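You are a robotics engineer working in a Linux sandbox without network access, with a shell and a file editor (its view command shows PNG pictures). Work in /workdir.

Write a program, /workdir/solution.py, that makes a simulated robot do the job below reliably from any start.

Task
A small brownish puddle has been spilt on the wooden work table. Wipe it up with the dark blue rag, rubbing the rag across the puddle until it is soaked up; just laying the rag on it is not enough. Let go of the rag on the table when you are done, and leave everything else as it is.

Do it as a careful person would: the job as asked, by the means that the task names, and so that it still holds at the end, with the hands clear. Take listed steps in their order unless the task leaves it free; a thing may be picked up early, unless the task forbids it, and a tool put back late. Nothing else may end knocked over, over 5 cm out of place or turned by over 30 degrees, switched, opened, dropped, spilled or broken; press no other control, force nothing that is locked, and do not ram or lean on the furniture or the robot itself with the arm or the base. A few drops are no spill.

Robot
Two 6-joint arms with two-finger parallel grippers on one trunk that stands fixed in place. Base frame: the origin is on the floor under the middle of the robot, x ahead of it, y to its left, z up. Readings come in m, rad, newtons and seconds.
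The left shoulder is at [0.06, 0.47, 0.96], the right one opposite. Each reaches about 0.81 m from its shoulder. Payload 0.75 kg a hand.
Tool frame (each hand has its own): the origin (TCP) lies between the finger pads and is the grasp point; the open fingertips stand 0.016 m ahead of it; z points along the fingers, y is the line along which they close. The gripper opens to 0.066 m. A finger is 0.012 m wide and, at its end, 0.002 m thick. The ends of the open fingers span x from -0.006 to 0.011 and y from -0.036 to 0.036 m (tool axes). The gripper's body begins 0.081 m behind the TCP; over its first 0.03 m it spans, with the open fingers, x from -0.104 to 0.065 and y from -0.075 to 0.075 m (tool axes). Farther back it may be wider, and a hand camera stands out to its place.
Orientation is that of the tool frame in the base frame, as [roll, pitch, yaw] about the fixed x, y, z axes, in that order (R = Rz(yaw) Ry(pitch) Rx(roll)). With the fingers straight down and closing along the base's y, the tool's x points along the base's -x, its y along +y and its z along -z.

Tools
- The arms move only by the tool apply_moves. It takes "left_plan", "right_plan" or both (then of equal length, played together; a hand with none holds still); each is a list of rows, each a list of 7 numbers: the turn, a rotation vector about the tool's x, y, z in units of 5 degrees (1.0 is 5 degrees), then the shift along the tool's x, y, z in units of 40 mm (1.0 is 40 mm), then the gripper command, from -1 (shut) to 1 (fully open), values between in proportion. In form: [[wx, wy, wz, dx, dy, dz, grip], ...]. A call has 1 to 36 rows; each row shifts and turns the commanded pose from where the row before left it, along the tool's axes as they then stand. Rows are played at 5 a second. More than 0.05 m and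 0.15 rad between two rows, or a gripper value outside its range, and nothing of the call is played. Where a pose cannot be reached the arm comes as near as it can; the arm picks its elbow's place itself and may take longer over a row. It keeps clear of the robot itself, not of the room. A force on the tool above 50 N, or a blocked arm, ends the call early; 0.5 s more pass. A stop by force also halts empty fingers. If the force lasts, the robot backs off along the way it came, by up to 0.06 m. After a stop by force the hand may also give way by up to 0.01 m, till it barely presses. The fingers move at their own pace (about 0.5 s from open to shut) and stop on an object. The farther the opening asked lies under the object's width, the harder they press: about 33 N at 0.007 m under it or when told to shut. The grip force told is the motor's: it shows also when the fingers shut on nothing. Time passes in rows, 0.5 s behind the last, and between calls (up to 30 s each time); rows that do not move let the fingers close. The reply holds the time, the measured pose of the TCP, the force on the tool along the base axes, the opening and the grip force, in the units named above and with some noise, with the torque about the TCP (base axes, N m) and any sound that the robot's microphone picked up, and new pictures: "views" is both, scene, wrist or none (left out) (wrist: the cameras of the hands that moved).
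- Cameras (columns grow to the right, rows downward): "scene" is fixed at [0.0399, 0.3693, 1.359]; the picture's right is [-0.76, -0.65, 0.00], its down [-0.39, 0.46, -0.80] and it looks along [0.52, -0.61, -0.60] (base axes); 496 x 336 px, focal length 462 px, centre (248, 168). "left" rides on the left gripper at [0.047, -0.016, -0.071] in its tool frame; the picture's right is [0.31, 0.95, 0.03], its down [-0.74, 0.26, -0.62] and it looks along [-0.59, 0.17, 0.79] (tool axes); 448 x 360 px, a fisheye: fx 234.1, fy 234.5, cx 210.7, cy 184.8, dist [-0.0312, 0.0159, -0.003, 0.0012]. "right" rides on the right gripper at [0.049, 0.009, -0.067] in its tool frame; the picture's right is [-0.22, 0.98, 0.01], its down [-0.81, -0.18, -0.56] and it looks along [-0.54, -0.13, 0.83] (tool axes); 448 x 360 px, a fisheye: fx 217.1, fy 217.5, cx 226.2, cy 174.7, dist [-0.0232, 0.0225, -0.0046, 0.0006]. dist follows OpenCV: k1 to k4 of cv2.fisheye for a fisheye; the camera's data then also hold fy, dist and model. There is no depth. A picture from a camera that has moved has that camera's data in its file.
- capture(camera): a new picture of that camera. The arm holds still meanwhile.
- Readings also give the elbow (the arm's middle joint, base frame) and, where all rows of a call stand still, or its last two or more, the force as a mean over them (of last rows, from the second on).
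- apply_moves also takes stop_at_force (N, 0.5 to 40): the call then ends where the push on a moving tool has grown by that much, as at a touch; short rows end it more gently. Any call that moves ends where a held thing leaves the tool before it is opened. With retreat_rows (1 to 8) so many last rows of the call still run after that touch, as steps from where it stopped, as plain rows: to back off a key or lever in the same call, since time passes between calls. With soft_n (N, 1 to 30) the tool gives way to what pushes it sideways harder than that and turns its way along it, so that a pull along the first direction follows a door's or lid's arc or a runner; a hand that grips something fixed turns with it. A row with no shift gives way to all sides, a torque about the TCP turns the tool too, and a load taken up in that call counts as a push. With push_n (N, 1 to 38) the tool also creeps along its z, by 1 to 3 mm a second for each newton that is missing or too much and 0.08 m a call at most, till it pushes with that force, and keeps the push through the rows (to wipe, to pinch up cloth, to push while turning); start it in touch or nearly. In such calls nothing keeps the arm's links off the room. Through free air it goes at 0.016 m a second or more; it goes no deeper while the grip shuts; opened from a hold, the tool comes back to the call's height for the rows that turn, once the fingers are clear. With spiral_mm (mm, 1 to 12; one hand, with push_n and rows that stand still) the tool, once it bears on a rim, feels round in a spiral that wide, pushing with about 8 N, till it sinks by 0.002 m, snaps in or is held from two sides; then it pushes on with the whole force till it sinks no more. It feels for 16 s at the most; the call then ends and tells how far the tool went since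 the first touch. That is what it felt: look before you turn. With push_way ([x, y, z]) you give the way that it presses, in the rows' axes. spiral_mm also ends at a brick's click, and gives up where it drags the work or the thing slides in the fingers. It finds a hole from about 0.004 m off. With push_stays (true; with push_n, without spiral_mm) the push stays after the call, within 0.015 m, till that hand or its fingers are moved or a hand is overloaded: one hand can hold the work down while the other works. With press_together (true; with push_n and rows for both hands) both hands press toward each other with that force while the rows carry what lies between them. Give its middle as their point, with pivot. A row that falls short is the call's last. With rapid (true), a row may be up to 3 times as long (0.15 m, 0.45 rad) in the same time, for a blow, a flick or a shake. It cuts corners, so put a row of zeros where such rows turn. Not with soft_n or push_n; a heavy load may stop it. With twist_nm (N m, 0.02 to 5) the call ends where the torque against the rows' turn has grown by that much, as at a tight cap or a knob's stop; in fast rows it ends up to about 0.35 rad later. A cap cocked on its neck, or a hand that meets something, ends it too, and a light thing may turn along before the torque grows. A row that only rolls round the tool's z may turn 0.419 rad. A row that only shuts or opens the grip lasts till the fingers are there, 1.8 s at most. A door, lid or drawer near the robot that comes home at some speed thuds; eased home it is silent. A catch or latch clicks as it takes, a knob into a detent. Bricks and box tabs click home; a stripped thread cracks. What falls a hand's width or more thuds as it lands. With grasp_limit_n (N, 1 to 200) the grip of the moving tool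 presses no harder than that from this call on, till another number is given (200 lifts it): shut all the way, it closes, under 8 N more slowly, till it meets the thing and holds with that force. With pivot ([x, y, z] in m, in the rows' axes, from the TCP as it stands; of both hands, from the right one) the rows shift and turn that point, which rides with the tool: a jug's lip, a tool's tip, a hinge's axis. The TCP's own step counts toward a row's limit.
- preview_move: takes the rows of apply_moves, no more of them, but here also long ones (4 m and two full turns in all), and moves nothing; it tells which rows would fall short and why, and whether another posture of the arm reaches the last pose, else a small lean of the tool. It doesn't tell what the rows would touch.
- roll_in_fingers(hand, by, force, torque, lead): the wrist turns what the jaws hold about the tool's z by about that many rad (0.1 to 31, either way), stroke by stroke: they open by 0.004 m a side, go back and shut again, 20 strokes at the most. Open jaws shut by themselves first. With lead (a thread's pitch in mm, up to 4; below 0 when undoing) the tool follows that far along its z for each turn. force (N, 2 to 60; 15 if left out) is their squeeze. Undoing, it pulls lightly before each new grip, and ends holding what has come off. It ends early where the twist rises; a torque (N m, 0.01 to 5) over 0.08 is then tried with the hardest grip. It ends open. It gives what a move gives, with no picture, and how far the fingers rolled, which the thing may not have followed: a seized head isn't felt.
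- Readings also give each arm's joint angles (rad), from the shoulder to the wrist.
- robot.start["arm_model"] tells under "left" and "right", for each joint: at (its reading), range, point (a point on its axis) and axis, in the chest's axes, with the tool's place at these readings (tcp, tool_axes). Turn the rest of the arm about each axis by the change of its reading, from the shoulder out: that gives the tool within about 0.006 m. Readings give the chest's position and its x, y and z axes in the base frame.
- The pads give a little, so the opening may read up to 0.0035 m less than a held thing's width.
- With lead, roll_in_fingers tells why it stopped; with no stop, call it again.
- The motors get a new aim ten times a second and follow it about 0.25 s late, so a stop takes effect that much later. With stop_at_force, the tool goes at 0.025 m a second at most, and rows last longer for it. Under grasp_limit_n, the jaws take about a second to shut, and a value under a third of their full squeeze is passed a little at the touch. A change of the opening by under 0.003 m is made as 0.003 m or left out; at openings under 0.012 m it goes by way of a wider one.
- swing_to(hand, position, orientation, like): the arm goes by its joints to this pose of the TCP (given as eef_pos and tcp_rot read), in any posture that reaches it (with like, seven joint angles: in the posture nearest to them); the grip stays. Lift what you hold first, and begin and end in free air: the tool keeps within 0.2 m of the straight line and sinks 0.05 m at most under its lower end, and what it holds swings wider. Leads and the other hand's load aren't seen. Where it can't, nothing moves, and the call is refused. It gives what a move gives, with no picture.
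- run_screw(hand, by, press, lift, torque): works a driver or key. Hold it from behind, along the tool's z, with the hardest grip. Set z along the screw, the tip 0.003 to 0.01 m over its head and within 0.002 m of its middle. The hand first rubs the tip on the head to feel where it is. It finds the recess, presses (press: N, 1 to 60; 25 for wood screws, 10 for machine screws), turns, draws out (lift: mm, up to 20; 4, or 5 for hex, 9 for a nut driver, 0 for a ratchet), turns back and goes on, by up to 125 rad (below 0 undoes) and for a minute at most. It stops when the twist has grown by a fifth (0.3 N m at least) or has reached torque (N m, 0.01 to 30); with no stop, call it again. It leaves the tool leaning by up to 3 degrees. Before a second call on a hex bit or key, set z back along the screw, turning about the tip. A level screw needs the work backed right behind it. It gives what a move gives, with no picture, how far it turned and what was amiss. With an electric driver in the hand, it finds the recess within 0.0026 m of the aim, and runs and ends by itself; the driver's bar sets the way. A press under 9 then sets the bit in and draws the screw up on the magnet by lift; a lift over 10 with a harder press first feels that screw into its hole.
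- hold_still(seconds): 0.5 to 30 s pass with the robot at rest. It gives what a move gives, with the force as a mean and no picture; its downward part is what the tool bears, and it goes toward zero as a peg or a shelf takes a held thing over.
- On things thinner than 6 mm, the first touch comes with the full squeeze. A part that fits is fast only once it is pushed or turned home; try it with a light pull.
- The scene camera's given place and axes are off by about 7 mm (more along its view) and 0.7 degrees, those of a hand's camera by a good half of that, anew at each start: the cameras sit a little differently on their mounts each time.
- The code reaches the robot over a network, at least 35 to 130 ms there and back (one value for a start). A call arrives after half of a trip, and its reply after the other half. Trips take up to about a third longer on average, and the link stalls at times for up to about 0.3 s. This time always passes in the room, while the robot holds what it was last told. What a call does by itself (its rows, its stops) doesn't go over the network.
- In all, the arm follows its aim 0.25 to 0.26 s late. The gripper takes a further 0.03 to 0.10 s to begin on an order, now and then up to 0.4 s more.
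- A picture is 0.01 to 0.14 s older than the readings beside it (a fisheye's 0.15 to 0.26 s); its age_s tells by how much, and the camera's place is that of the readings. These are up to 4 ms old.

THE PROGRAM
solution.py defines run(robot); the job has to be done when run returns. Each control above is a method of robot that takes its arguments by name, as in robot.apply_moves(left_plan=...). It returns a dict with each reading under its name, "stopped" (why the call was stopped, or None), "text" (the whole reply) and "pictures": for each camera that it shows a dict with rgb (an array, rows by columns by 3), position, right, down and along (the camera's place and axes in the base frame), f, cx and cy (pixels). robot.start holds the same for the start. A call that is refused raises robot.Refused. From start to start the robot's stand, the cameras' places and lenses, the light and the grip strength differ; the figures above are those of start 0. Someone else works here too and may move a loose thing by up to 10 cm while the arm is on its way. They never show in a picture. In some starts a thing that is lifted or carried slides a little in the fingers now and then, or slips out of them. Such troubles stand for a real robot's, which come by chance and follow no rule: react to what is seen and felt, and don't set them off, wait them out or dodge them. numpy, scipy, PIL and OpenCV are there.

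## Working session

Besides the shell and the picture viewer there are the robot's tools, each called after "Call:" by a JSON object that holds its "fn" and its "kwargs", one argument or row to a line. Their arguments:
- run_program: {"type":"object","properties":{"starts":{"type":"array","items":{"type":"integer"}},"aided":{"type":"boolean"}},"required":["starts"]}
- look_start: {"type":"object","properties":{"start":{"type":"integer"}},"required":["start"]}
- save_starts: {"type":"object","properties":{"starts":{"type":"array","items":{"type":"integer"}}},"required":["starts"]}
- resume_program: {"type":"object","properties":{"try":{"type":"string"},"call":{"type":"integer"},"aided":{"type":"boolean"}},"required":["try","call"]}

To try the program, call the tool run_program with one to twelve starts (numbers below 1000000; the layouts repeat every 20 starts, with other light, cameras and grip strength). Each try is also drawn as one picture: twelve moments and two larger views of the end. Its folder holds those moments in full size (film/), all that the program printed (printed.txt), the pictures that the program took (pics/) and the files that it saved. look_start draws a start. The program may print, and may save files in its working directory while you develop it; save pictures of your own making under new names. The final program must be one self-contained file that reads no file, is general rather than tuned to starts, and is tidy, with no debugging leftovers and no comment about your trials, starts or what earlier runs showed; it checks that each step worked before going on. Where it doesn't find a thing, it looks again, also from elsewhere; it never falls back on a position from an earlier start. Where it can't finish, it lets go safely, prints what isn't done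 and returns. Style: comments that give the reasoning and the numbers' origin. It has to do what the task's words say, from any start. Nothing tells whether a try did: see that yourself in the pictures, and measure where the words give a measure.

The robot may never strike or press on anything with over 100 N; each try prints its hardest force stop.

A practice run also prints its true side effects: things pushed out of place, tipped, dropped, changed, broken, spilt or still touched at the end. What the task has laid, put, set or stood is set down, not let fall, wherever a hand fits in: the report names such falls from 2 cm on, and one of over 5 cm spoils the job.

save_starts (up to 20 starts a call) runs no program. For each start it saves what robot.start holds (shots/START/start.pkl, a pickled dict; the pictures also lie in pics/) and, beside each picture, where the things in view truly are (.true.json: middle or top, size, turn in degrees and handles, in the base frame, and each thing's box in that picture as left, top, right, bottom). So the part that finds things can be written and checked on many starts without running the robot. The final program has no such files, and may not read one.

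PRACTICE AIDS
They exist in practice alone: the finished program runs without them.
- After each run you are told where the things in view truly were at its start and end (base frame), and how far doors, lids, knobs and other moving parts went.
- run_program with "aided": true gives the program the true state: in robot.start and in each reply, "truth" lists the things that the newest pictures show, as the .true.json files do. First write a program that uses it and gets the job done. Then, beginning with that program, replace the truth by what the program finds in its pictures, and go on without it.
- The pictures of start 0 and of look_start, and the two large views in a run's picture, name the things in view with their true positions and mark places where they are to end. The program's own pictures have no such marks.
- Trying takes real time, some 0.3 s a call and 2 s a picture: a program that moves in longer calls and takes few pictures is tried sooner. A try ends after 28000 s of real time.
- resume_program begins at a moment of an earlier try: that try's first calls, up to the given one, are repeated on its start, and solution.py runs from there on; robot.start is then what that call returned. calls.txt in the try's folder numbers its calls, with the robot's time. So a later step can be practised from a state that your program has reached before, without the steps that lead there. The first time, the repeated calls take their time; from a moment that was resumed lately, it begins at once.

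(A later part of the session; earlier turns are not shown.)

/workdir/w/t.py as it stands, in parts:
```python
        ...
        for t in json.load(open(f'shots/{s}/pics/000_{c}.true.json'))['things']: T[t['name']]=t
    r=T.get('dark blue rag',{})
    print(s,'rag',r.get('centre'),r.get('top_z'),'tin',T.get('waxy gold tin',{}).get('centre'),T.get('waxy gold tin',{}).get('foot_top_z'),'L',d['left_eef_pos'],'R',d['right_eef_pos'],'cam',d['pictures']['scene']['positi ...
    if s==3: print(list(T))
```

```bash
cd /workdir; cat > w/lib.py <<'E'
import pickle,numpy as np,json,cv2
def project(p,P):
    d=np.asarray(P,float)-np.asarray(p['position'])
    x=d@np.asarray(p['right']);y=d@np.asarray(p['down']);z=d@np.asarray(p['along'])
    if p.get('model')=='fisheye':
        r=np.hypot(x,y)+1e-12;th=np.arctan2(r,z);k=p['dist']
        td=th*(1+k[0]*th**2+k[1]*th**4+k[2]*th**6+k[3]*th**8)
        return p['cx']+p['f']*td*x/r,p['cy']+p['fy']*td*y/r,th<1.2
    zz=np.maximum(z,1e-6)
    return p['cx']+p['f']*x/zz,p['cy']+p.get('fy',p['f'])*y/zz,z>0.01
def ortho(p,c,z,half=0.3,res=0.0015):
    n=int(2*half/res)
    a=(np.arange(n)-n/2)*res
    X,Y=np.meshgrid(c[0]-a,c[1]-a,indexing='ij')
    u,v,ok=project(p,np.stack([X,Y,X*0+z],-1))
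    u[~ok]=-9
    return cv2.remap(p['rgb'],u.astype('f4'),v.astype('f4'),cv2.INTER_CUBIC)
def truth(s):
    T={}
    for c in ['scene','left','right']:
        for t in json.load(open(f'/workdir/shots/{s}/pics/000_{c}.true.json'))['things']: T[t['name']+(str(t['centre']) if 'stick' in t['name'] and 'sticker' not in t['name'] else '')]=t
    return T
def load(s): return pickle.load(open(f'/workdir/shots/{s}/start.pkl','rb'))
def mont(ims,n):
    ims=list(ims)
    while len(ims)%n: ims.append(ims[0]*0)
    return np.vstack([np.hstack(ims[i:i+n]) for i in range(0,len(ims),n)])
E
cat > w/o.py <<'E'
from lib import *
ims=[]
for s in range(20):
    d=load(s);T=truth(s);r=T['dark blue rag']['centre']
    c=(r[0]+0.03,r[1]+0.14)
    im=ortho(d['pictures']['scene'],c,r[2]-0.007)[:,:,::-1].copy()
    for k,t in T.items():
        q=t['centre'];cv2.circle(im,(int(200-(q[1]-c[1])/.0015),int(200-(q[0]-c[0])/.0015)),3,(0,255,0) if 'sticker' not in k else (0,0,255),-1)
    cv2.putText(im,str(s),(5,20),0,0.7,(0,255,0),2)
    ims.append(im)
    print(s,[(c,d['pictures'][c].get('model'),d['pictures'][c]['f'],d['pictures'][c]['rgb'].shape, 'dist' in d['pictures'][c]) for c in d['pictures']])
cv2.imwrite('/workdir/w/o.png',mont(ims,5))
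E
cd w; python3 o.py
```

```text
0 [('scene', None, 461.6, (336, 496, 3), False), ('right', 'fisheye', 217.1, (360, 448, 3), True), ('left', 'fisheye', 234.1, (360, 448, 3), True)]
1 [('scene', None, 461.6, (336, 496, 3), False), ('right', 'fisheye', 241.1, (360, 448, 3), True), ('left', 'fisheye', 225.0, (360, 448, 3), True)]
2 [('scene', None, 461.6, (336, 496, 3), False), ('right', 'fisheye', 225.2, (360, 448, 3), True), ('left', 'fisheye', 240.3, (360, 448, 3), True)]
3 [('scene', None, 381.3, (336, 496, 3), False), ('right', 'fisheye', 234.3, (360, 448, 3), True), ('left', 'fisheye', 226.2, (360, 448, 3), True)]
4 [('scene', None, 461.6, (336, 496, 3), False), ('right', 'fisheye', 232.6, (360, 448, 3), True), ('left', 'fisheye', 239.5, (360, 448, 3), True)]
5 [('scene', None, 461.6, (336, 496, 3), False), ('right', 'fisheye', 239.8, (360, 448, 3), True), ('left', 'fisheye', 231.8, (360, 448, 3), True)]
6 [('scene', None, 461.6, (336, 496, 3), False), ('right', 'fisheye', 222.1, (360, 448, 3), True), ('left', 'fisheye', 242.9, (360, 448, 3), True)]
7 [('scene', None, 434.6, (336, 496, 3), False), ('right', 'fisheye', 230.9, (360, 448, 3), True), ('left', 'fisheye', 232.1, (360, 448, 3), True)]
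8 [('scene', None, 461.6, (336, 496, 3), False), ('right', 'fisheye', 250.3, (360, 448, 3), True), ('left', 'fisheye', 226.1, (360, 448, 3), True)]
9 [('scene', None, 461.6, (336, 496, 3), False), ('right', 'fisheye', 217.5, (360, 448, 3), True), ('left', 'fisheye', 232.1, (360, 448, 3), True)]
10 [('scene', None, 461.6, (336, 496, 3), False), ('right', 'fisheye', 222.3, (360, 448, 3), True), ('left', 'fisheye', 251.9, (360, 448, 3), True)]
11 [('scene', None, 461.6, (336, 496, 3), False), ('right', 'fisheye', 242.0, (360, 448, 3), True), ('left', 'fisheye', 247.3, (360, 448, 3), True)]
12 [('scene', None, 461.6, (336, 496, 3), False), ('right', 'fisheye', 239.6, (360, 448, 3), True), ('left', 'fisheye', 234.4, (360, 448, 3), True)]
13 [('scene', None, 461.6, (336, 496, 3), False), ('right', 'fisheye', 237.0, (360, 448, 3), True), ('left', 'fisheye', 223.7, (360, 448, 3), True)]
14 [('scene', None, 392.5, (336, 496, 3), False), ('right', 'fisheye', 235.9, (360, 448, 3), True), ('left', 'fisheye', 235.8, (360, 448, 3), True)]
15 [('scene', None, 461.6, (336, 496, 3), False), ('right', 'fisheye', 239.6, (360, 448, 3), True), ('left', 'fisheye', 221.8, (360, 448, 3), True)]
16 [('scene', None, 461.6, (336, 496, 3), False), ('right', 'fisheye', 233.4, (360, 448, 3), True), ('left', 'fisheye', 221.7, (360, 448, 3), True)]
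17 [('scene', None, 461.6, (336, 496, 3), False), ('right', 'fisheye', 237.4, (360, 448, 3), True), ('left', 'fisheye', 250.4, (360, 448, 3), True)]
18 [('scene', None, 461.6, (336, 496, 3), False), ('right', 'fisheye', 239.9, (360, 448, 3), True), ('left', 'fisheye', 238.8, (360, 448, 3), True)]
19 [('scene', None, 461.6, (336, 496, 3), False), ('right', 'fisheye', 235.5, (360, 448, 3), True), ('left', 'fisheye', 234.4, (360, 448, 3), True)]
```

View /workdir/w/o.png

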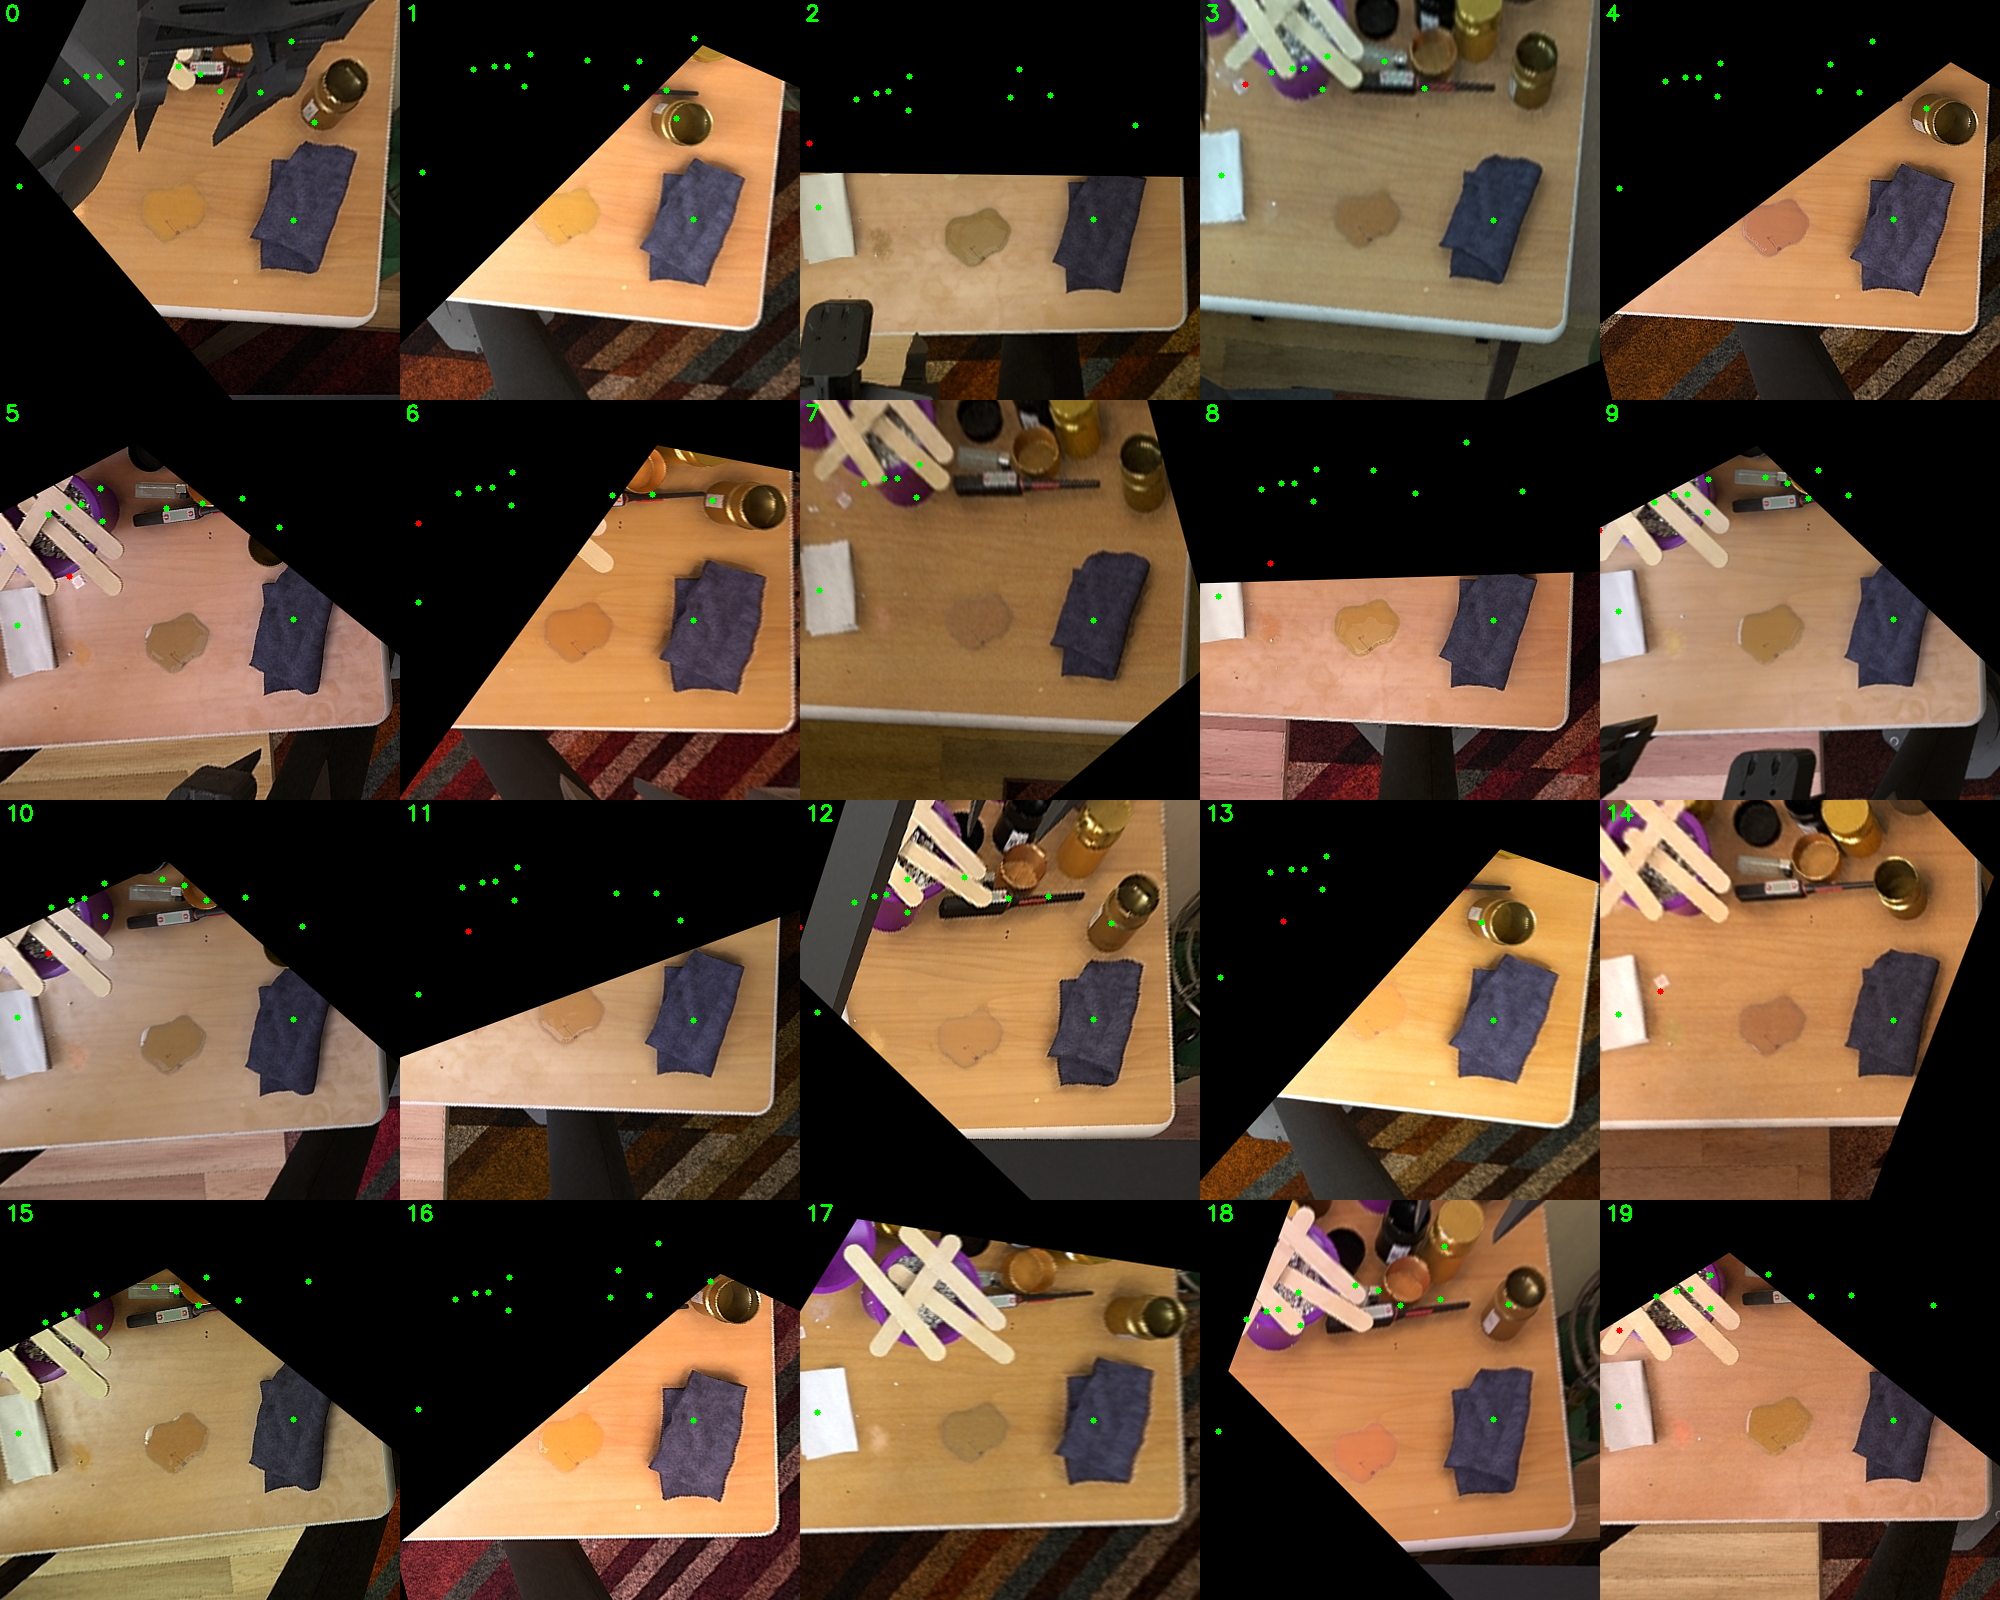

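```bash
cd /workdir; cat > solution.py <<'E'
import numpy as np, json
from scipy.spatial.transform import Rotation as Rot
DOWN=np.diag([-1.,1,-1])
class Arm:
    def __init__(s,robot):
        s.robot=robot; s.r=robot.start; s.sync(); s.grip=1
    def pos(s): return np.array(s.r['right_eef_pos'])
    def rot(s): return Rot.from_euler('xyz',s.r['right_tcp_rot']).as_matrix()
    def sync(s): s.p=s.pos(); s.R=s.rot()
    def go(s,pts,R=None,step=0.03,grip=None,hold=0,tag='',**kw):
        rows=[]
        if grip is not None: s.grip=grip
        for p in np.atleast_2d(pts):
            R1=s.R if R is None else R
            w=Rot.from_matrix(s.R.T@R1).as_rotvec()
            n=max(1,int(np.ceil(max(np.linalg.norm(p-s.p)/step,np.linalg.norm(w)/0.12))))
            d=(p-s.p)/n
            for i in range(n):
                rows.append([*(w/n/np.radians(5)),*(s.R.T@d/0.04),s.grip]); s.R=s.R@Rot.from_rotvec(w/n).as_matrix()
            s.p=np.array(p,float)
        rows+=[[0]*6+[s.grip]]*hold
        rows=[[float(x) for x in r] for r in rows]
        for i in range(0,len(rows),36):
            s.r=s.robot.apply_moves(right_plan=rows[i:i+36],**kw)
            r=s.r
            print(tag,'t',r['clock'],'cmd',s.p.round(4),'pos',r['right_eef_pos'],r['right_tcp_rot'],'F',r['right_wrist_force'],'w',r['right_gripper_width'],r['right_grip_force'],r['stopped'])
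            extra=[l for l in r['text'].split('\n') if not l.startswith(('left_','right_','chest','clock','truth'))]
            if extra: print('    ',extra)
            for t in (r.get('truth') or {}).get('things',[]) if isinstance(r.get('truth'),dict) else (r.get('truth') or []):
                if 'rag' in t['name'] or 'pud' in t['name']: print('    ',t)
def run(robot):
    tr=robot.start['truth']; tr=tr['things'] if isinstance(tr,dict) else tr
    rag=np.array([t for t in tr if 'rag' in t['name']][0]['centre'])
    zt=rag[2]-0.007
    pud=rag+[0.008,0.18,0]
    a=Arm(robot)
    a.go([rag[0]+0.02,rag[1]+0.09,zt+0.24],R=DOWN,hold=2,tag='look',views='both')
    a.go(a.p,hold=2,tag='still')
    a.go([pud[0]+0.02,pud[1],zt+0.13],hold=2,tag='lookp',views='both')
    a.go([rag[0],rag[1],zt+0.13],hold=2,tag='lookr',views='both')
    a.go([rag[0],rag[1],zt+0.06],hold=2,tag='above',grip=0.6)
    for k in range(7):
        a.go(a.p-[0,0,0.008],hold=2,tag='down')
    a.go(a.p,hold=2,tag='pic',views='both')
    a.go(a.p,hold=5,grip=-1,tag='shut',views='both')
    a.go([rag[0],rag[1],zt+0.05],hold=2,tag='lift',views='both')
    a.go([pud[0],pud[1],zt+0.05],hold=2,step=0.02,tag='drag',views='both')
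    a.go([rag[0],rag[1],zt+0.05],hold=2,step=0.02,tag='back',views='both')
    a.go([pud[0],pud[1],zt+0.05],hold=2,step=0.02,tag='drag')
    a.go([pud[0],pud[1],zt+0.025],hold=2,step=0.01,tag='down')
    a.go(a.p,hold=8,push_n=5,tag='press')
    z=a.p[2]
    a.go([[pud[0]+dx,pud[1]+dy,z] for dx,dy in [(0,0.04),(0,-0.04),(0,0.04),(0,-0.04)]],step=0.015,push_n=5,tag='rub',views='both')
    a.sync()
    a.go([a.p[0],a.p[1],zt+0.05],hold=2,step=0.02,tag='up')
    a.go([rag[0],rag[1],zt+0.05],hold=2,step=0.02,tag='back',views='both')
    a.go([rag[0],rag[1],zt+0.2],hold=2,step=0.02,tag='high',views='both')
    a.go([rag[0],rag[1],zt+0.035],hold=2,step=0.02,tag='low',views='both')
    a.go(a.p,hold=3,grip=1,tag='open')
    a.go([rag[0]+0.02,rag[1],zt+0.2],hold=2,step=0.02,tag='high')
    a.go([pud[0]+0.02,pud[1],zt+0.13],hold=2,tag='lookp',views='both')
E
```

```text
(no output)
```

Call:
{"fn": "run_program", "kwargs": {
  "starts": [0],
  "aided": true
}}

```text
start 0: the program ran to its end; ended at 52 s after 28 calls; force stops 0; side effects: none; picture: runs/002_start0/film.png
truly, at the start (base frame, m): dark blue rag middle [0.475, -0.115, 0.744], its own corners [[0.385, -0.056, 0.74], [0.432, -0.039, 0.741], [0.571, -0.118, 0.74], [0.546, -0.072, 0.74]], 55% lying open; white paper serviette middle [0.525, 0.296, 0.739], its own corners [[0.456, 0.326, 0.738], [0.463, 0.333, 0.738], [0.588, 0.336, 0.739], [0.579, 0.342, 0.738]], 53% lying open; wick sticker middle [0.582, 0.209, 0.738], turned -156.0 degrees; wooden craft stick middle [0.661, 0.148, 0.795], turned -136.0 degrees; waxy gold tin middle [0.622, -0.147, 0.758], turned -70.0 degrees; wooden craft stick middle [0.683, 0.226, 0.799], turned -146.0 degrees; wooden craft stick middle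 [0.69, 0.196, 0.797], turned 140.0 degrees; purple wax bowl middle [0.691, 0.176, 0.767], turned -24.0 degrees; wooden craft stick middle [0.711, 0.143, 0.799], turned -140.0 degrees; white kitchen scale middle [0.551, 0.44, 0.755], turned -88.0 degrees; probe thermometer middle [0.668, -0.005, 0.744], turned 85.0 degrees; probe sheath middle [0.666, -0.065, 0.744], turned 89.0 degrees; teal gas lighter middle [0.706, 0.057, 0.743], turned -100.0 degrees; lighter button middle [0.694, 0.025, 0.743], slid to -0.0 (shut 0.0, open 0.004); gold tin lid middle [0.743, -0.112, 0.777], turned -81.0 degrees
truly, at the end (base frame, m): dark blue rag middle [0.478, -0.124, 0.744], its own corners [[0.381, -0.076, 0.74], [0.425, -0.055, 0.741], [0.573, -0.115, 0.74], [0.542, -0.073, 0.74]], 55% lying open; waxy gold tin middle [0.622, -0.147, 0.758], turned -70.0 degrees; probe sheath middle [0.666, -0.065, 0.744], turned 89.0 degrees; probe thermometer middle [0.668, -0.005, 0.744], turned 85.0 degrees; gold tin lid middle [0.743, -0.112, 0.777], turned -81.0 degrees; copper tin lid middle [0.709, -0.022, 0.745], turned -94.0 degrees; lighter button middle [0.694, 0.025, 0.743], slid to -0.0 (shut 0.0, open 0.004); white paper serviette middle [0.525, 0.296, 0.739], its own corners [[0.456, 0.326, 0.738], [0.463, 0.333, 0.738], [0.588, 0.336, 0.739], [0.579, 0.342, 0.738]], 53% lying open; shut gold tin middle [0.743, -0.112, 0.759], turned -81.0 degrees; wooden craft stick middle [0.661, 0.148, 0.795], turned -136.0 degrees; wick sticker middle [0.582, 0.209, 0.738], turned -156.0 degrees; teal gas lighter middle [0.706, 0.057, 0.743], turned -100.0 degrees; wooden craft stick middle [0.711, 0.143, 0.799], turned -140.0 degrees; black tin middle [0.778, -0.024, 0.755], turned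 -94.0 degrees; wooden craft stick middle [0.683, 0.226, 0.799], turned -146.0 degrees; wooden craft stick middle [0.69, 0.196, 0.797], turned 140.0 degrees
truly, parts that move: lighter button slides from 0 (shut) to 4 (open) mm: -0 at the start, -0 to -0 on the way, -0 at the end; scale unit key slides from 0 (shut) to 1 (open) mm: -0 at the start, -0 to -0 on the way, -0 at the end; scale tare key slides from 0 (shut) to 1 (open) mm: -0 at the start, -0 to -0 on the way, -0 at the end
ark blue rag', 'centre': [0.478, -0.124, 0.744], 'corners': [[0.573, -0.115, 0.74], [0.381, -0.076, 0.74], [0.387, -0.154, 0.746], [0.557, -0.187, 0.745]], 'top_z': 0.757, 'own_corners': [[0.381, -0.076, 0.74], [0.425, -0.055, 0.741], [0.573, -0.115, 0.74], [0.542, -0.073, 0.74]], 'lies_open': 0.55}
low t 46.5 cmd [ 0.475 -0.115  0.772] pos [0.4804, -0.112, 0.793] [3.138, 0.007, 3.14] F [5.0, 3.9, 5.8] w 0.0 24.9 None
     ["right joints allow a turn about the tool's z of: [2.269, -3.665]"]
     {'name': 'dark blue rag', 'centre': [0.478, -0.124, 0.744], 'corners': [[0.573, -0.115, 0.74], [0.381, -0.076, 0.74], [0.387, -0.154, 0.746], [0.557, -0.187, 0.745]], 'top_z': 0.757, 'own_corners': [[0.381, -0.076, 0.74], [0.425, -0.055, 0.741], [0.573, -0.115, 0.74], [0.542, -0.073, 0.74]], 'lies_open': 0.55}
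open t 48.7 cmd [ 0.475 -0.115  0.772] pos [0.4804, -0.112, 0.793] [3.138, 0.005, 3.14] F [-9.9, -8.8, -1.2] w 0.0659 0.1 None
     ["right joints allow a turn about the tool's z of: [2.269, -3.665]"]
     {'name': 'dark blue rag', 'centre': [0.478, -0.124, 0.744], 'corners': [[0.573, -0.115, 0.74], [0.381, -0.076, 0.74], [0.387, -0.154, 0.746], [0.557, -0.187, 0.745]], 'top_z': 0.757, 'own_corners': [[0.381, -0.076, 0.74], [0.425, -0.055, 0.741], [0.573, -0.115, 0.74], [0.542, -0.073, 0.74]], 'lies_open': 0.55}
high t 51.4 cmd [ 0.495 -0.115  0.937] pos [0.4935, -0.1175, 0.9429] [-3.128, -0.016, 3.14] F [-9.4, -7.7, -5.8] w 0.0659 0.2 None
     ["right joints allow a turn about the tool's z of: [2.269, -3.665]"]
     {'name': 'dark blue rag', 'centre': [0.478, -0.124, 0.744], 'corners': [[0.573, -0.115, 0.74], [0.381, -0.076, 0.74], [0.387, -0.154, 0.746], [0.557, -0.187, 0.745]], 'top_z': 0.757, 'own_corners': [[0.381, -0.076, 0.74], [0.425, -0.055, 0.741], [0.573, -0.115, 0.74], [0.542, -0.073, 0.74]], 'lies_open': 0.55}
lookp t 52.4 cmd [0.503 0.065 0.867] pos [0.4968, -0.0922, 0.9453] [3.138, 0.005, -3.142] F [-6.6, -5.6, 0.4] w 0.0659 0.1 None
     ['right hand out of reach, approached as far as the arm can: row 2 (row 2: the arm is stretched; short by 0.025 m and 0.0 rad)', "right joints allow a turn about the tool's z of: [2.269, -3.665]"]
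     {'name': 'dark blue rag', 'centre': [0.478, -0.124, 0.744], 'corners': [[0.573, -0.115, 0.74], [0.381, -0.076, 0.74], [0.387, -0.154, 0.746], [0.557, -0.187, 0.745]], 'top_z': 0.757, 'own_corners': [[0.381, -0.076, 0.74], [0.425, -0.055, 0.741], [0.573, -0.115, 0.74], [0.542, -0.073, 0.74]], 'lies_open': 0.55}
```

```bash
cd /workdir; grep -v "'name'" runs/002_start0/printed.txt | grep -v '^     \["right joints' | cut -c1-220; ls runs/002_start0 runs/002_start0/pics
```

```text
look t 1.8 cmd [ 0.495 -0.025  0.977] pos [0.4612, -0.0751, 0.9856] [3.138, 0.004, -3.141] F [-8.7, -9.6, -1.7] w 0.0661 0.1 None
     ['right hand out of reach, approached as far as the arm can: row 6 (row 6: the arm is stretched; short by 0.007 m and 0.0 rad)', "right joints allow a turn about the tool's z of: [2.269, -3.84]"]
still t 3.0 cmd [ 0.495 -0.025  0.977] pos [0.461, -0.0753, 0.9836] [-3.14, 0.0, -3.142] F [-7.7, -9.0, -0.9] w 0.0661 0.1 None
lookp t 3.7 cmd [0.503 0.065 0.867] pos [0.46, -0.0703, 0.9756] [-3.14, -0.002, -3.142] F [-6.2, -6.9, 0.0] w 0.0661 0.1 None
     ['right hand out of reach, approached as far as the arm can: row 1 (row 1: the arm is stretched; short by 0.019 m and 0.0 rad)', "right joints allow a turn about the tool's z of: [2.269, -3.84]"]
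lookr t 6.3 cmd [ 0.475 -0.115  0.867] pos [0.4323, -0.2482, 0.9655] [-3.128, -0.022, 3.14] F [17.1, 12.2, 1.5] w 0.0661 0.0 None
above t 7.8 cmd [ 0.475 -0.115  0.797] pos [0.4317, -0.2498, 0.9121] [3.133, 0.009, 3.14] F [4.0, 1.0, 6.9] w 0.0529 0.0 None
down t 9.0 cmd [ 0.475 -0.115  0.789] pos [0.4312, -0.25, 0.9033] [3.133, 0.009, 3.14] F [0.6, 0.2, 5.1] w 0.0529 0.0 None
down t 10.2 cmd [ 0.475 -0.115  0.781] pos [0.432, -0.2494, 0.8963] [3.131, 0.009, 3.14] F [2.9, 1.2, 6.3] w 0.0529 0.1 None
down t 11.3 cmd [ 0.475 -0.115  0.773] pos [0.4321, -0.2494, 0.8875] [3.133, 0.009, 3.14] F [4.0, 1.1, 6.4] w 0.0529 0.0 None
down t 12.5 cmd [ 0.475 -0.115  0.765] pos [0.4322, -0.2493, 0.8793] [3.133, 0.009, 3.14] F [4.0, 1.5, 6.1] w 0.0529 0.0 None
down t 13.6 cmd [ 0.475 -0.115  0.757] pos [0.4328, -0.2489, 0.8714] [3.131, 0.009, 3.14] F [3.7, 0.8, 6.6] w 0.0529 0.1 None
down t 14.8 cmd [ 0.475 -0.115  0.749] pos [0.4334, -0.2487, 0.8628] [3.131, 0.009, 3.14] F [4.6, 1.9, 5.8] w 0.0529 0.1 None
down t 15.9 cmd [ 0.475 -0.115  0.741] pos [0.4319, -0.2486, 0.8551] [3.133, 0.007, 3.14] F [3.2, 0.6, 6.2] w 0.0529 0.0 None
pic t 17.1 cmd [ 0.475 -0.115  0.741] pos [0.4319, -0.2486, 0.8551] [3.133, 0.007, 3.14] F [2.4, 0.6, 5.9] w 0.0529 0.0 None
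shut t 19.3 cmd [ 0.475 -0.115  0.741] pos [0.4319, -0.2485, 0.8545] [3.131, 0.009, 3.14] F [4.3, 2.5, 5.3] w 0.0 24.9 None
lift t 20.6 cmd [ 0.475 -0.115  0.787] pos [0.4269, -0.2517, 0.881] [-3.128, -0.031, 3.14] F [-0.9, -1.0, -9.2] w 0.0 24.9 None
drag t 23.6 cmd [0.483 0.065 0.787] pos [0.4371, -0.0716, 0.8954] [-3.141, 0.0, 3.14] F [-18.1, -20.7, -2.8] w 0.0 24.8 None
back t 26.6 cmd [ 0.475 -0.115  0.787] pos [0.4283, -0.2481, 0.8852] [-3.127, -0.023, 3.14] F [15.8, 10.2, -2.0] w 0.0 24.6 None
drag t 29.5 cmd [0.483 0.065 0.787] pos [0.4386, -0.0721, 0.8962] [-3.141, 0.0, 3.14] F [-20.1, -20.5, -3.9] w 0.0 25.0 None
down t 31.1 cmd [0.483 0.065 0.762] pos [0.4396, -0.07, 0.8762] [3.138, 0.005, 3.14] F [5.0, 4.7, 5.5] w 0.0 24.5 None
press t 33.5 cmd [0.483 0.065 0.762] pos [0.4397, -0.0698, 0.8492] [3.136, 0.005, 3.14] F [4.8, 4.8, 6.8] w 0.0 24.9 None
rub t 38.2 cmd [0.483 0.025 0.762] pos [0.4335, -0.1108, 0.7621] [-3.119, -0.022, 3.14] F [17.8, 17.1, 0.5] w 0.0 24.8 None
up t 39.6 cmd [ 0.4335 -0.1108  0.787 ] pos [0.4334, -0.1115, 0.7858] [-3.122, -0.019, 3.14] F [13.0, 12.7, -7.9] w 0.0 24.7 None
back t 41.1 cmd [ 0.475 -0.115  0.787] pos [0.4772, -0.1146, 0.8054] [-3.141, 0.0, 3.14] F [-19.8, -16.7, 1.0] w 0.0 24.8 None
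high t 43.7 cmd [ 0.475 -0.115  0.937] pos [0.4735, -0.1182, 0.9309] [-3.114, -0.031, 3.138] F [-3.3, -2.6, -8.3] w 0.0 24.8 None
low t 46.5 cmd [ 0.475 -0.115  0.772] pos [0.4804, -0.112, 0.793] [3.138, 0.007, 3.14] F [5.0, 3.9, 5.8] w 0.0 24.9 None
open t 48.7 cmd [ 0.475 -0.115  0.772] pos [0.4804, -0.112, 0.793] [3.138, 0.005, 3.14] F [-9.9, -8.8, -1.2] w 0.0659 0.1 None
high t 51.4 cmd [ 0.495 -0.115  0.937] pos [0.4935, -0.1175, 0.9429] [-3.128, -0.016, 3.14] F [-9.4, -7.7, -5.8] w 0.0659 0.2 None
lookp t 52.4 cmd [0.503 0.065 0.867] pos [0.4968, -0.0922, 0.9453] [3.138, 0.005, -3.142] F [-6.6, -5.6, 0.4] w 0.0659 0.1 None
     ['right hand out of reach, approached as far as the arm can: row 2 (row 2: the arm is stretched; short by 0.025 m and 0.0 rad)', "right joints allow a turn about the tool's z of: [2.269, -3.665]"]
runs/002_start0:
calls.txt
film
film.png
pics
printed.txt
solution.py

runs/002_start0/pics:
000_left.json
000_left.png
000_right.json
000_right.png
000_scene.json
000_scene.png
001_right.json
001_right.png
001_scene.json
001_scene.png
003_right.json
003_right.png
003_scene.json
003_scene.png
004_right.json
004_right.png
004_scene.json
004_scene.png
014_right.json
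014_right.png
014_scene.json
014_scene.png
015_right.json
015_right.png
015_scene.json
015_scene.png
016_right.json
016_right.png
016_scene.json
016_scene.png
017_right.json
017_right.png
017_scene.json
017_scene.png
018_right.json
018_right.png
018_scene.json
018_scene.png
023_right.json
023_right.png
023_scene.json
023_scene.png
025_right.json
025_right.png
025_scene.json
025_scene.png
026_right.json
026_right.png
026_scene.json
026_scene.png
027_right.json
027_right.png
027_scene.json
027_scene.png
030_right.json
030_right.png
030_scene.json
030_scene.png
```

View /workdir/runs/002_start0/film.png

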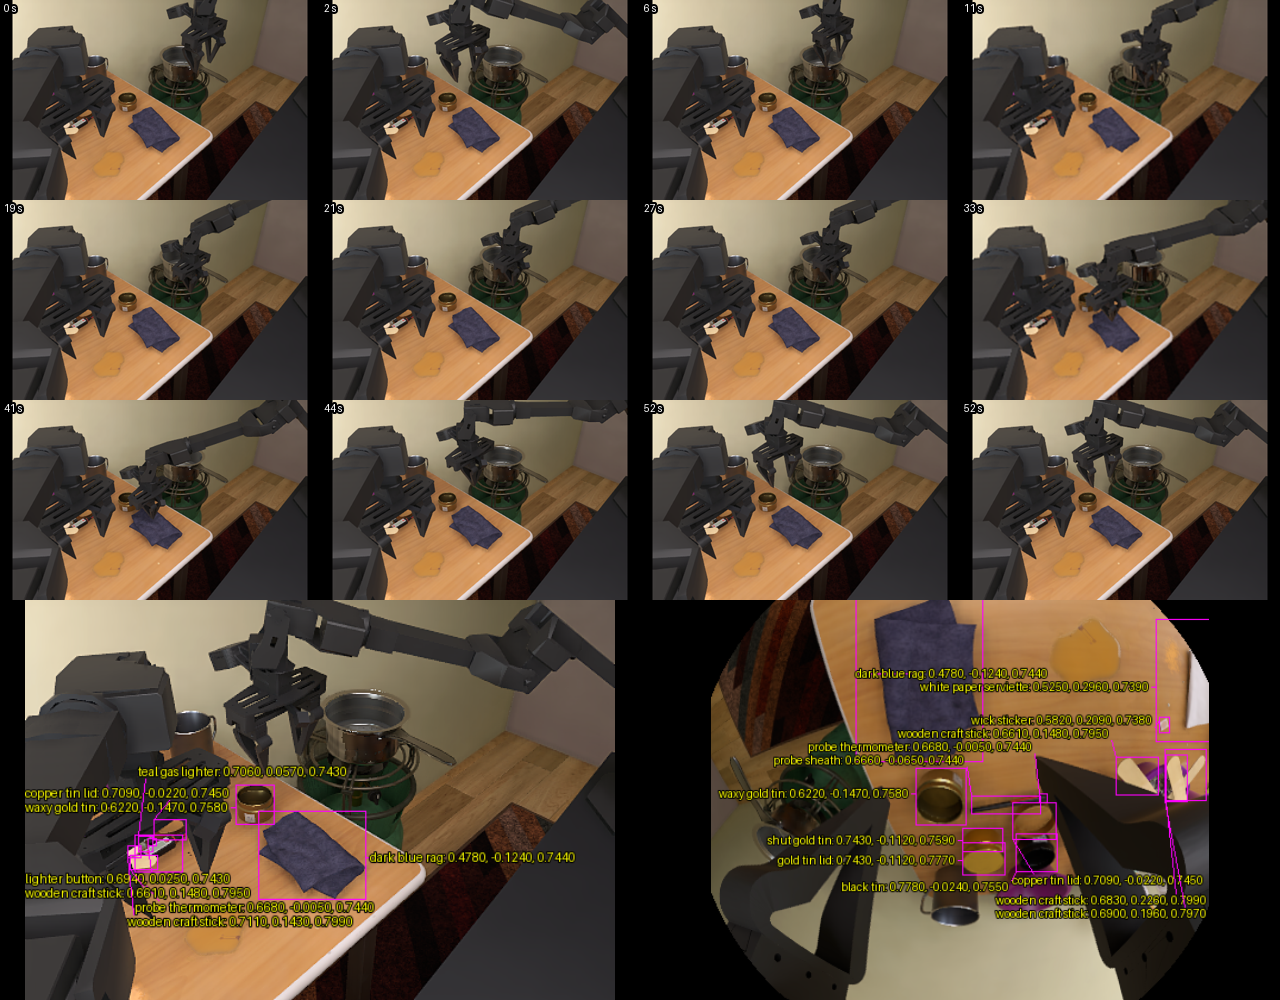

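```bash
cd /workdir; cat > w/arm.py <<'E'
import numpy as np, json
from scipy.spatial.transform import Rotation as Rot
SH={'left':np.array([0.06,0.47,0.96]),'right':np.array([0.06,-0.47,0.96])}
def orient(h,p,tilt):
    u=np.array([p[0]-SH[h][0],p[1]-SH[h][1],0.]);u/=np.linalg.norm(u)
    t=np.radians(tilt);z=np.sin(t)*u-[0,0,np.cos(t)];y=np.array([-u[1],u[0],0])
    return np.column_stack([np.cross(y,z),y,z])
def need(h,p,L=0.585):
    for t in range(0,60):
        if np.linalg.norm(np.array(p)-0.2*orient(h,p,t)[:,2]-SH[h])<L: return t
    return 60
class Arm:
    def __init__(s,robot,h):
        s.robot=robot; s.r=robot.start; s.grip=1; s.h=h
    def pos(s): return np.array(s.r[s.h+'_eef_pos'])
    def rot(s): return Rot.from_euler('xyz',s.r[s.h+'_tcp_rot']).as_matrix()
    def go(s,pts,R=None,step=0.03,grip=None,hold=0,tag='',**kw):
        rows=[];s.p=s.pos(); s.R=s.rot();h=s.h
        if grip is not None: s.grip=grip
        for p in np.atleast_2d(pts):
            R1=s.R if R is None else R
            w=Rot.from_matrix(s.R.T@R1).as_rotvec()
            n=max(1,int(np.ceil(max(np.linalg.norm(p-s.p)/step,np.linalg.norm(w)/0.12))))
            d=(p-s.p)/n
            for i in range(n):
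                rows.append([*(w/n/np.radians(5)),*(s.R.T@d/0.04),s.grip]); s.R=s.R@Rot.from_rotvec(w/n).as_matrix()
            s.p=np.array(p,float)
        rows+=[[0]*6+[s.grip]]*hold
        rows=[[float(x) for x in r] for r in rows]
        for i in range(0,len(rows),36):
            s.r=s.robot.apply_moves(**{h+'_plan':rows[i:i+36]},**kw)
            r=s.r
            print(tag,'t',r['clock'],'cmd',s.p.round(4),'pos',r[h+'_eef_pos'],r[h+'_tcp_rot'],'F',r[h+'_wrist_force'],'w',r[h+'_gripper_width'],r[h+'_grip_force'],r['stopped'])
            extra=[l for l in r['text'].split('\n') if not l.startswith(('left_','right_','chest','clock','truth',h+' joints allow'))]
            if extra: print('    ',extra)
            if 'views' in kw:
              for t in (r.get('truth') or {}).get('things',[]) if isinstance(r.get('truth'),dict) else (r.get('truth') or []):
                if 'rag' in t['name']: print('    ',t['centre'],t['top_z'],t['lies_open'])
E
cat w/arm.py > solution.py; cat >> solution.py <<'E'
def run(robot):
    tr=robot.start['truth']; tr=tr['things'] if isinstance(tr,dict) else tr
    rag=np.array([t for t in tr if 'rag' in t['name']][0]['centre'])
    zt=rag[2]-0.007; rag[2]=zt
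    pud=rag+[0.005,0.185,0]
    h='right' if rag[1]<-0.4 else 'left'
    Z=np.array([0,0,1.])
    if h=='left':
        b=Arm(robot,'right'); b.go([0.33,-0.42,1.03],tag='park')
        rag=rag+[-0.012,0.016,0]
    a=Arm(robot,h)
    v=pud+0.17*Z; u=orient(h,v,90)[:,2]; v=v-0.04*u
    a.go(v,R=orient(h,v,need(h,v)),hold=2,tag='look',views='both')
    t=need(h,rag+0.06*Z); print('tilt',t,'zt',zt)
    R=orient(h,rag,t)
    a.go(rag+0.07*Z,R=R,hold=2,tag='above',grip=0.7)
    a.go(rag+0.05*Z,R=R,hold=2,tag='above',views='both')
    for k in range(7):
        a.go(a.pos()-0.008*Z,hold=2,tag='down')
    a.go(a.pos(),hold=2,tag='pic',views='both')
    a.go(a.pos(),hold=5,grip=-1,tag='shut',views='both')
    a.go(a.pos()+0.07*Z,hold=2,tag='lift',views='both')
    z=a.pos()[2]-zt
    a.go(pud+z*Z,hold=2,step=0.02,tag='drag',views='both')
    a.go(rag+z*Z,hold=2,step=0.02,tag='back',views='both')
    a.go(pud+z*Z,hold=2,step=0.02,tag='drag')
    a.go(pud+0.025*Z,hold=2,step=0.01,tag='down')
    way=lambda:[float(x) for x in a.rot().T@-Z]
    a.go(a.pos(),hold=8,push_n=5,push_way=way(),tag='press')
    z=a.pos()[2]
    a.go([[pud[0]+dx,pud[1]+dy,z] for dx,dy in [(0,0.04),(0,-0.04),(0,0.04),(0,-0.04)]],step=0.015,push_n=5,push_way=way(),tag='rub',views='both')
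    a.go(a.pos()+0.05*Z,hold=2,step=0.02,tag='up')
    a.go(rag+0.05*Z,hold=2,step=0.02,tag='back',views='both')
    a.go(rag+0.17*Z,hold=2,step=0.02,tag='high',views='both')
    a.go(rag+0.03*Z,hold=2,step=0.02,tag='low')
    a.go(rag+0.03*Z,hold=2,step=0.02,tag='low',views='both')
    a.go(a.pos(),hold=3,grip=1,tag='open')
    a.go(rag+0.12*Z,hold=2,step=0.02,tag='high')
    a.go(v,R=orient(h,v,need(h,v)),hold=2,tag='look',views='both')
E
```

```text
(no output)
```

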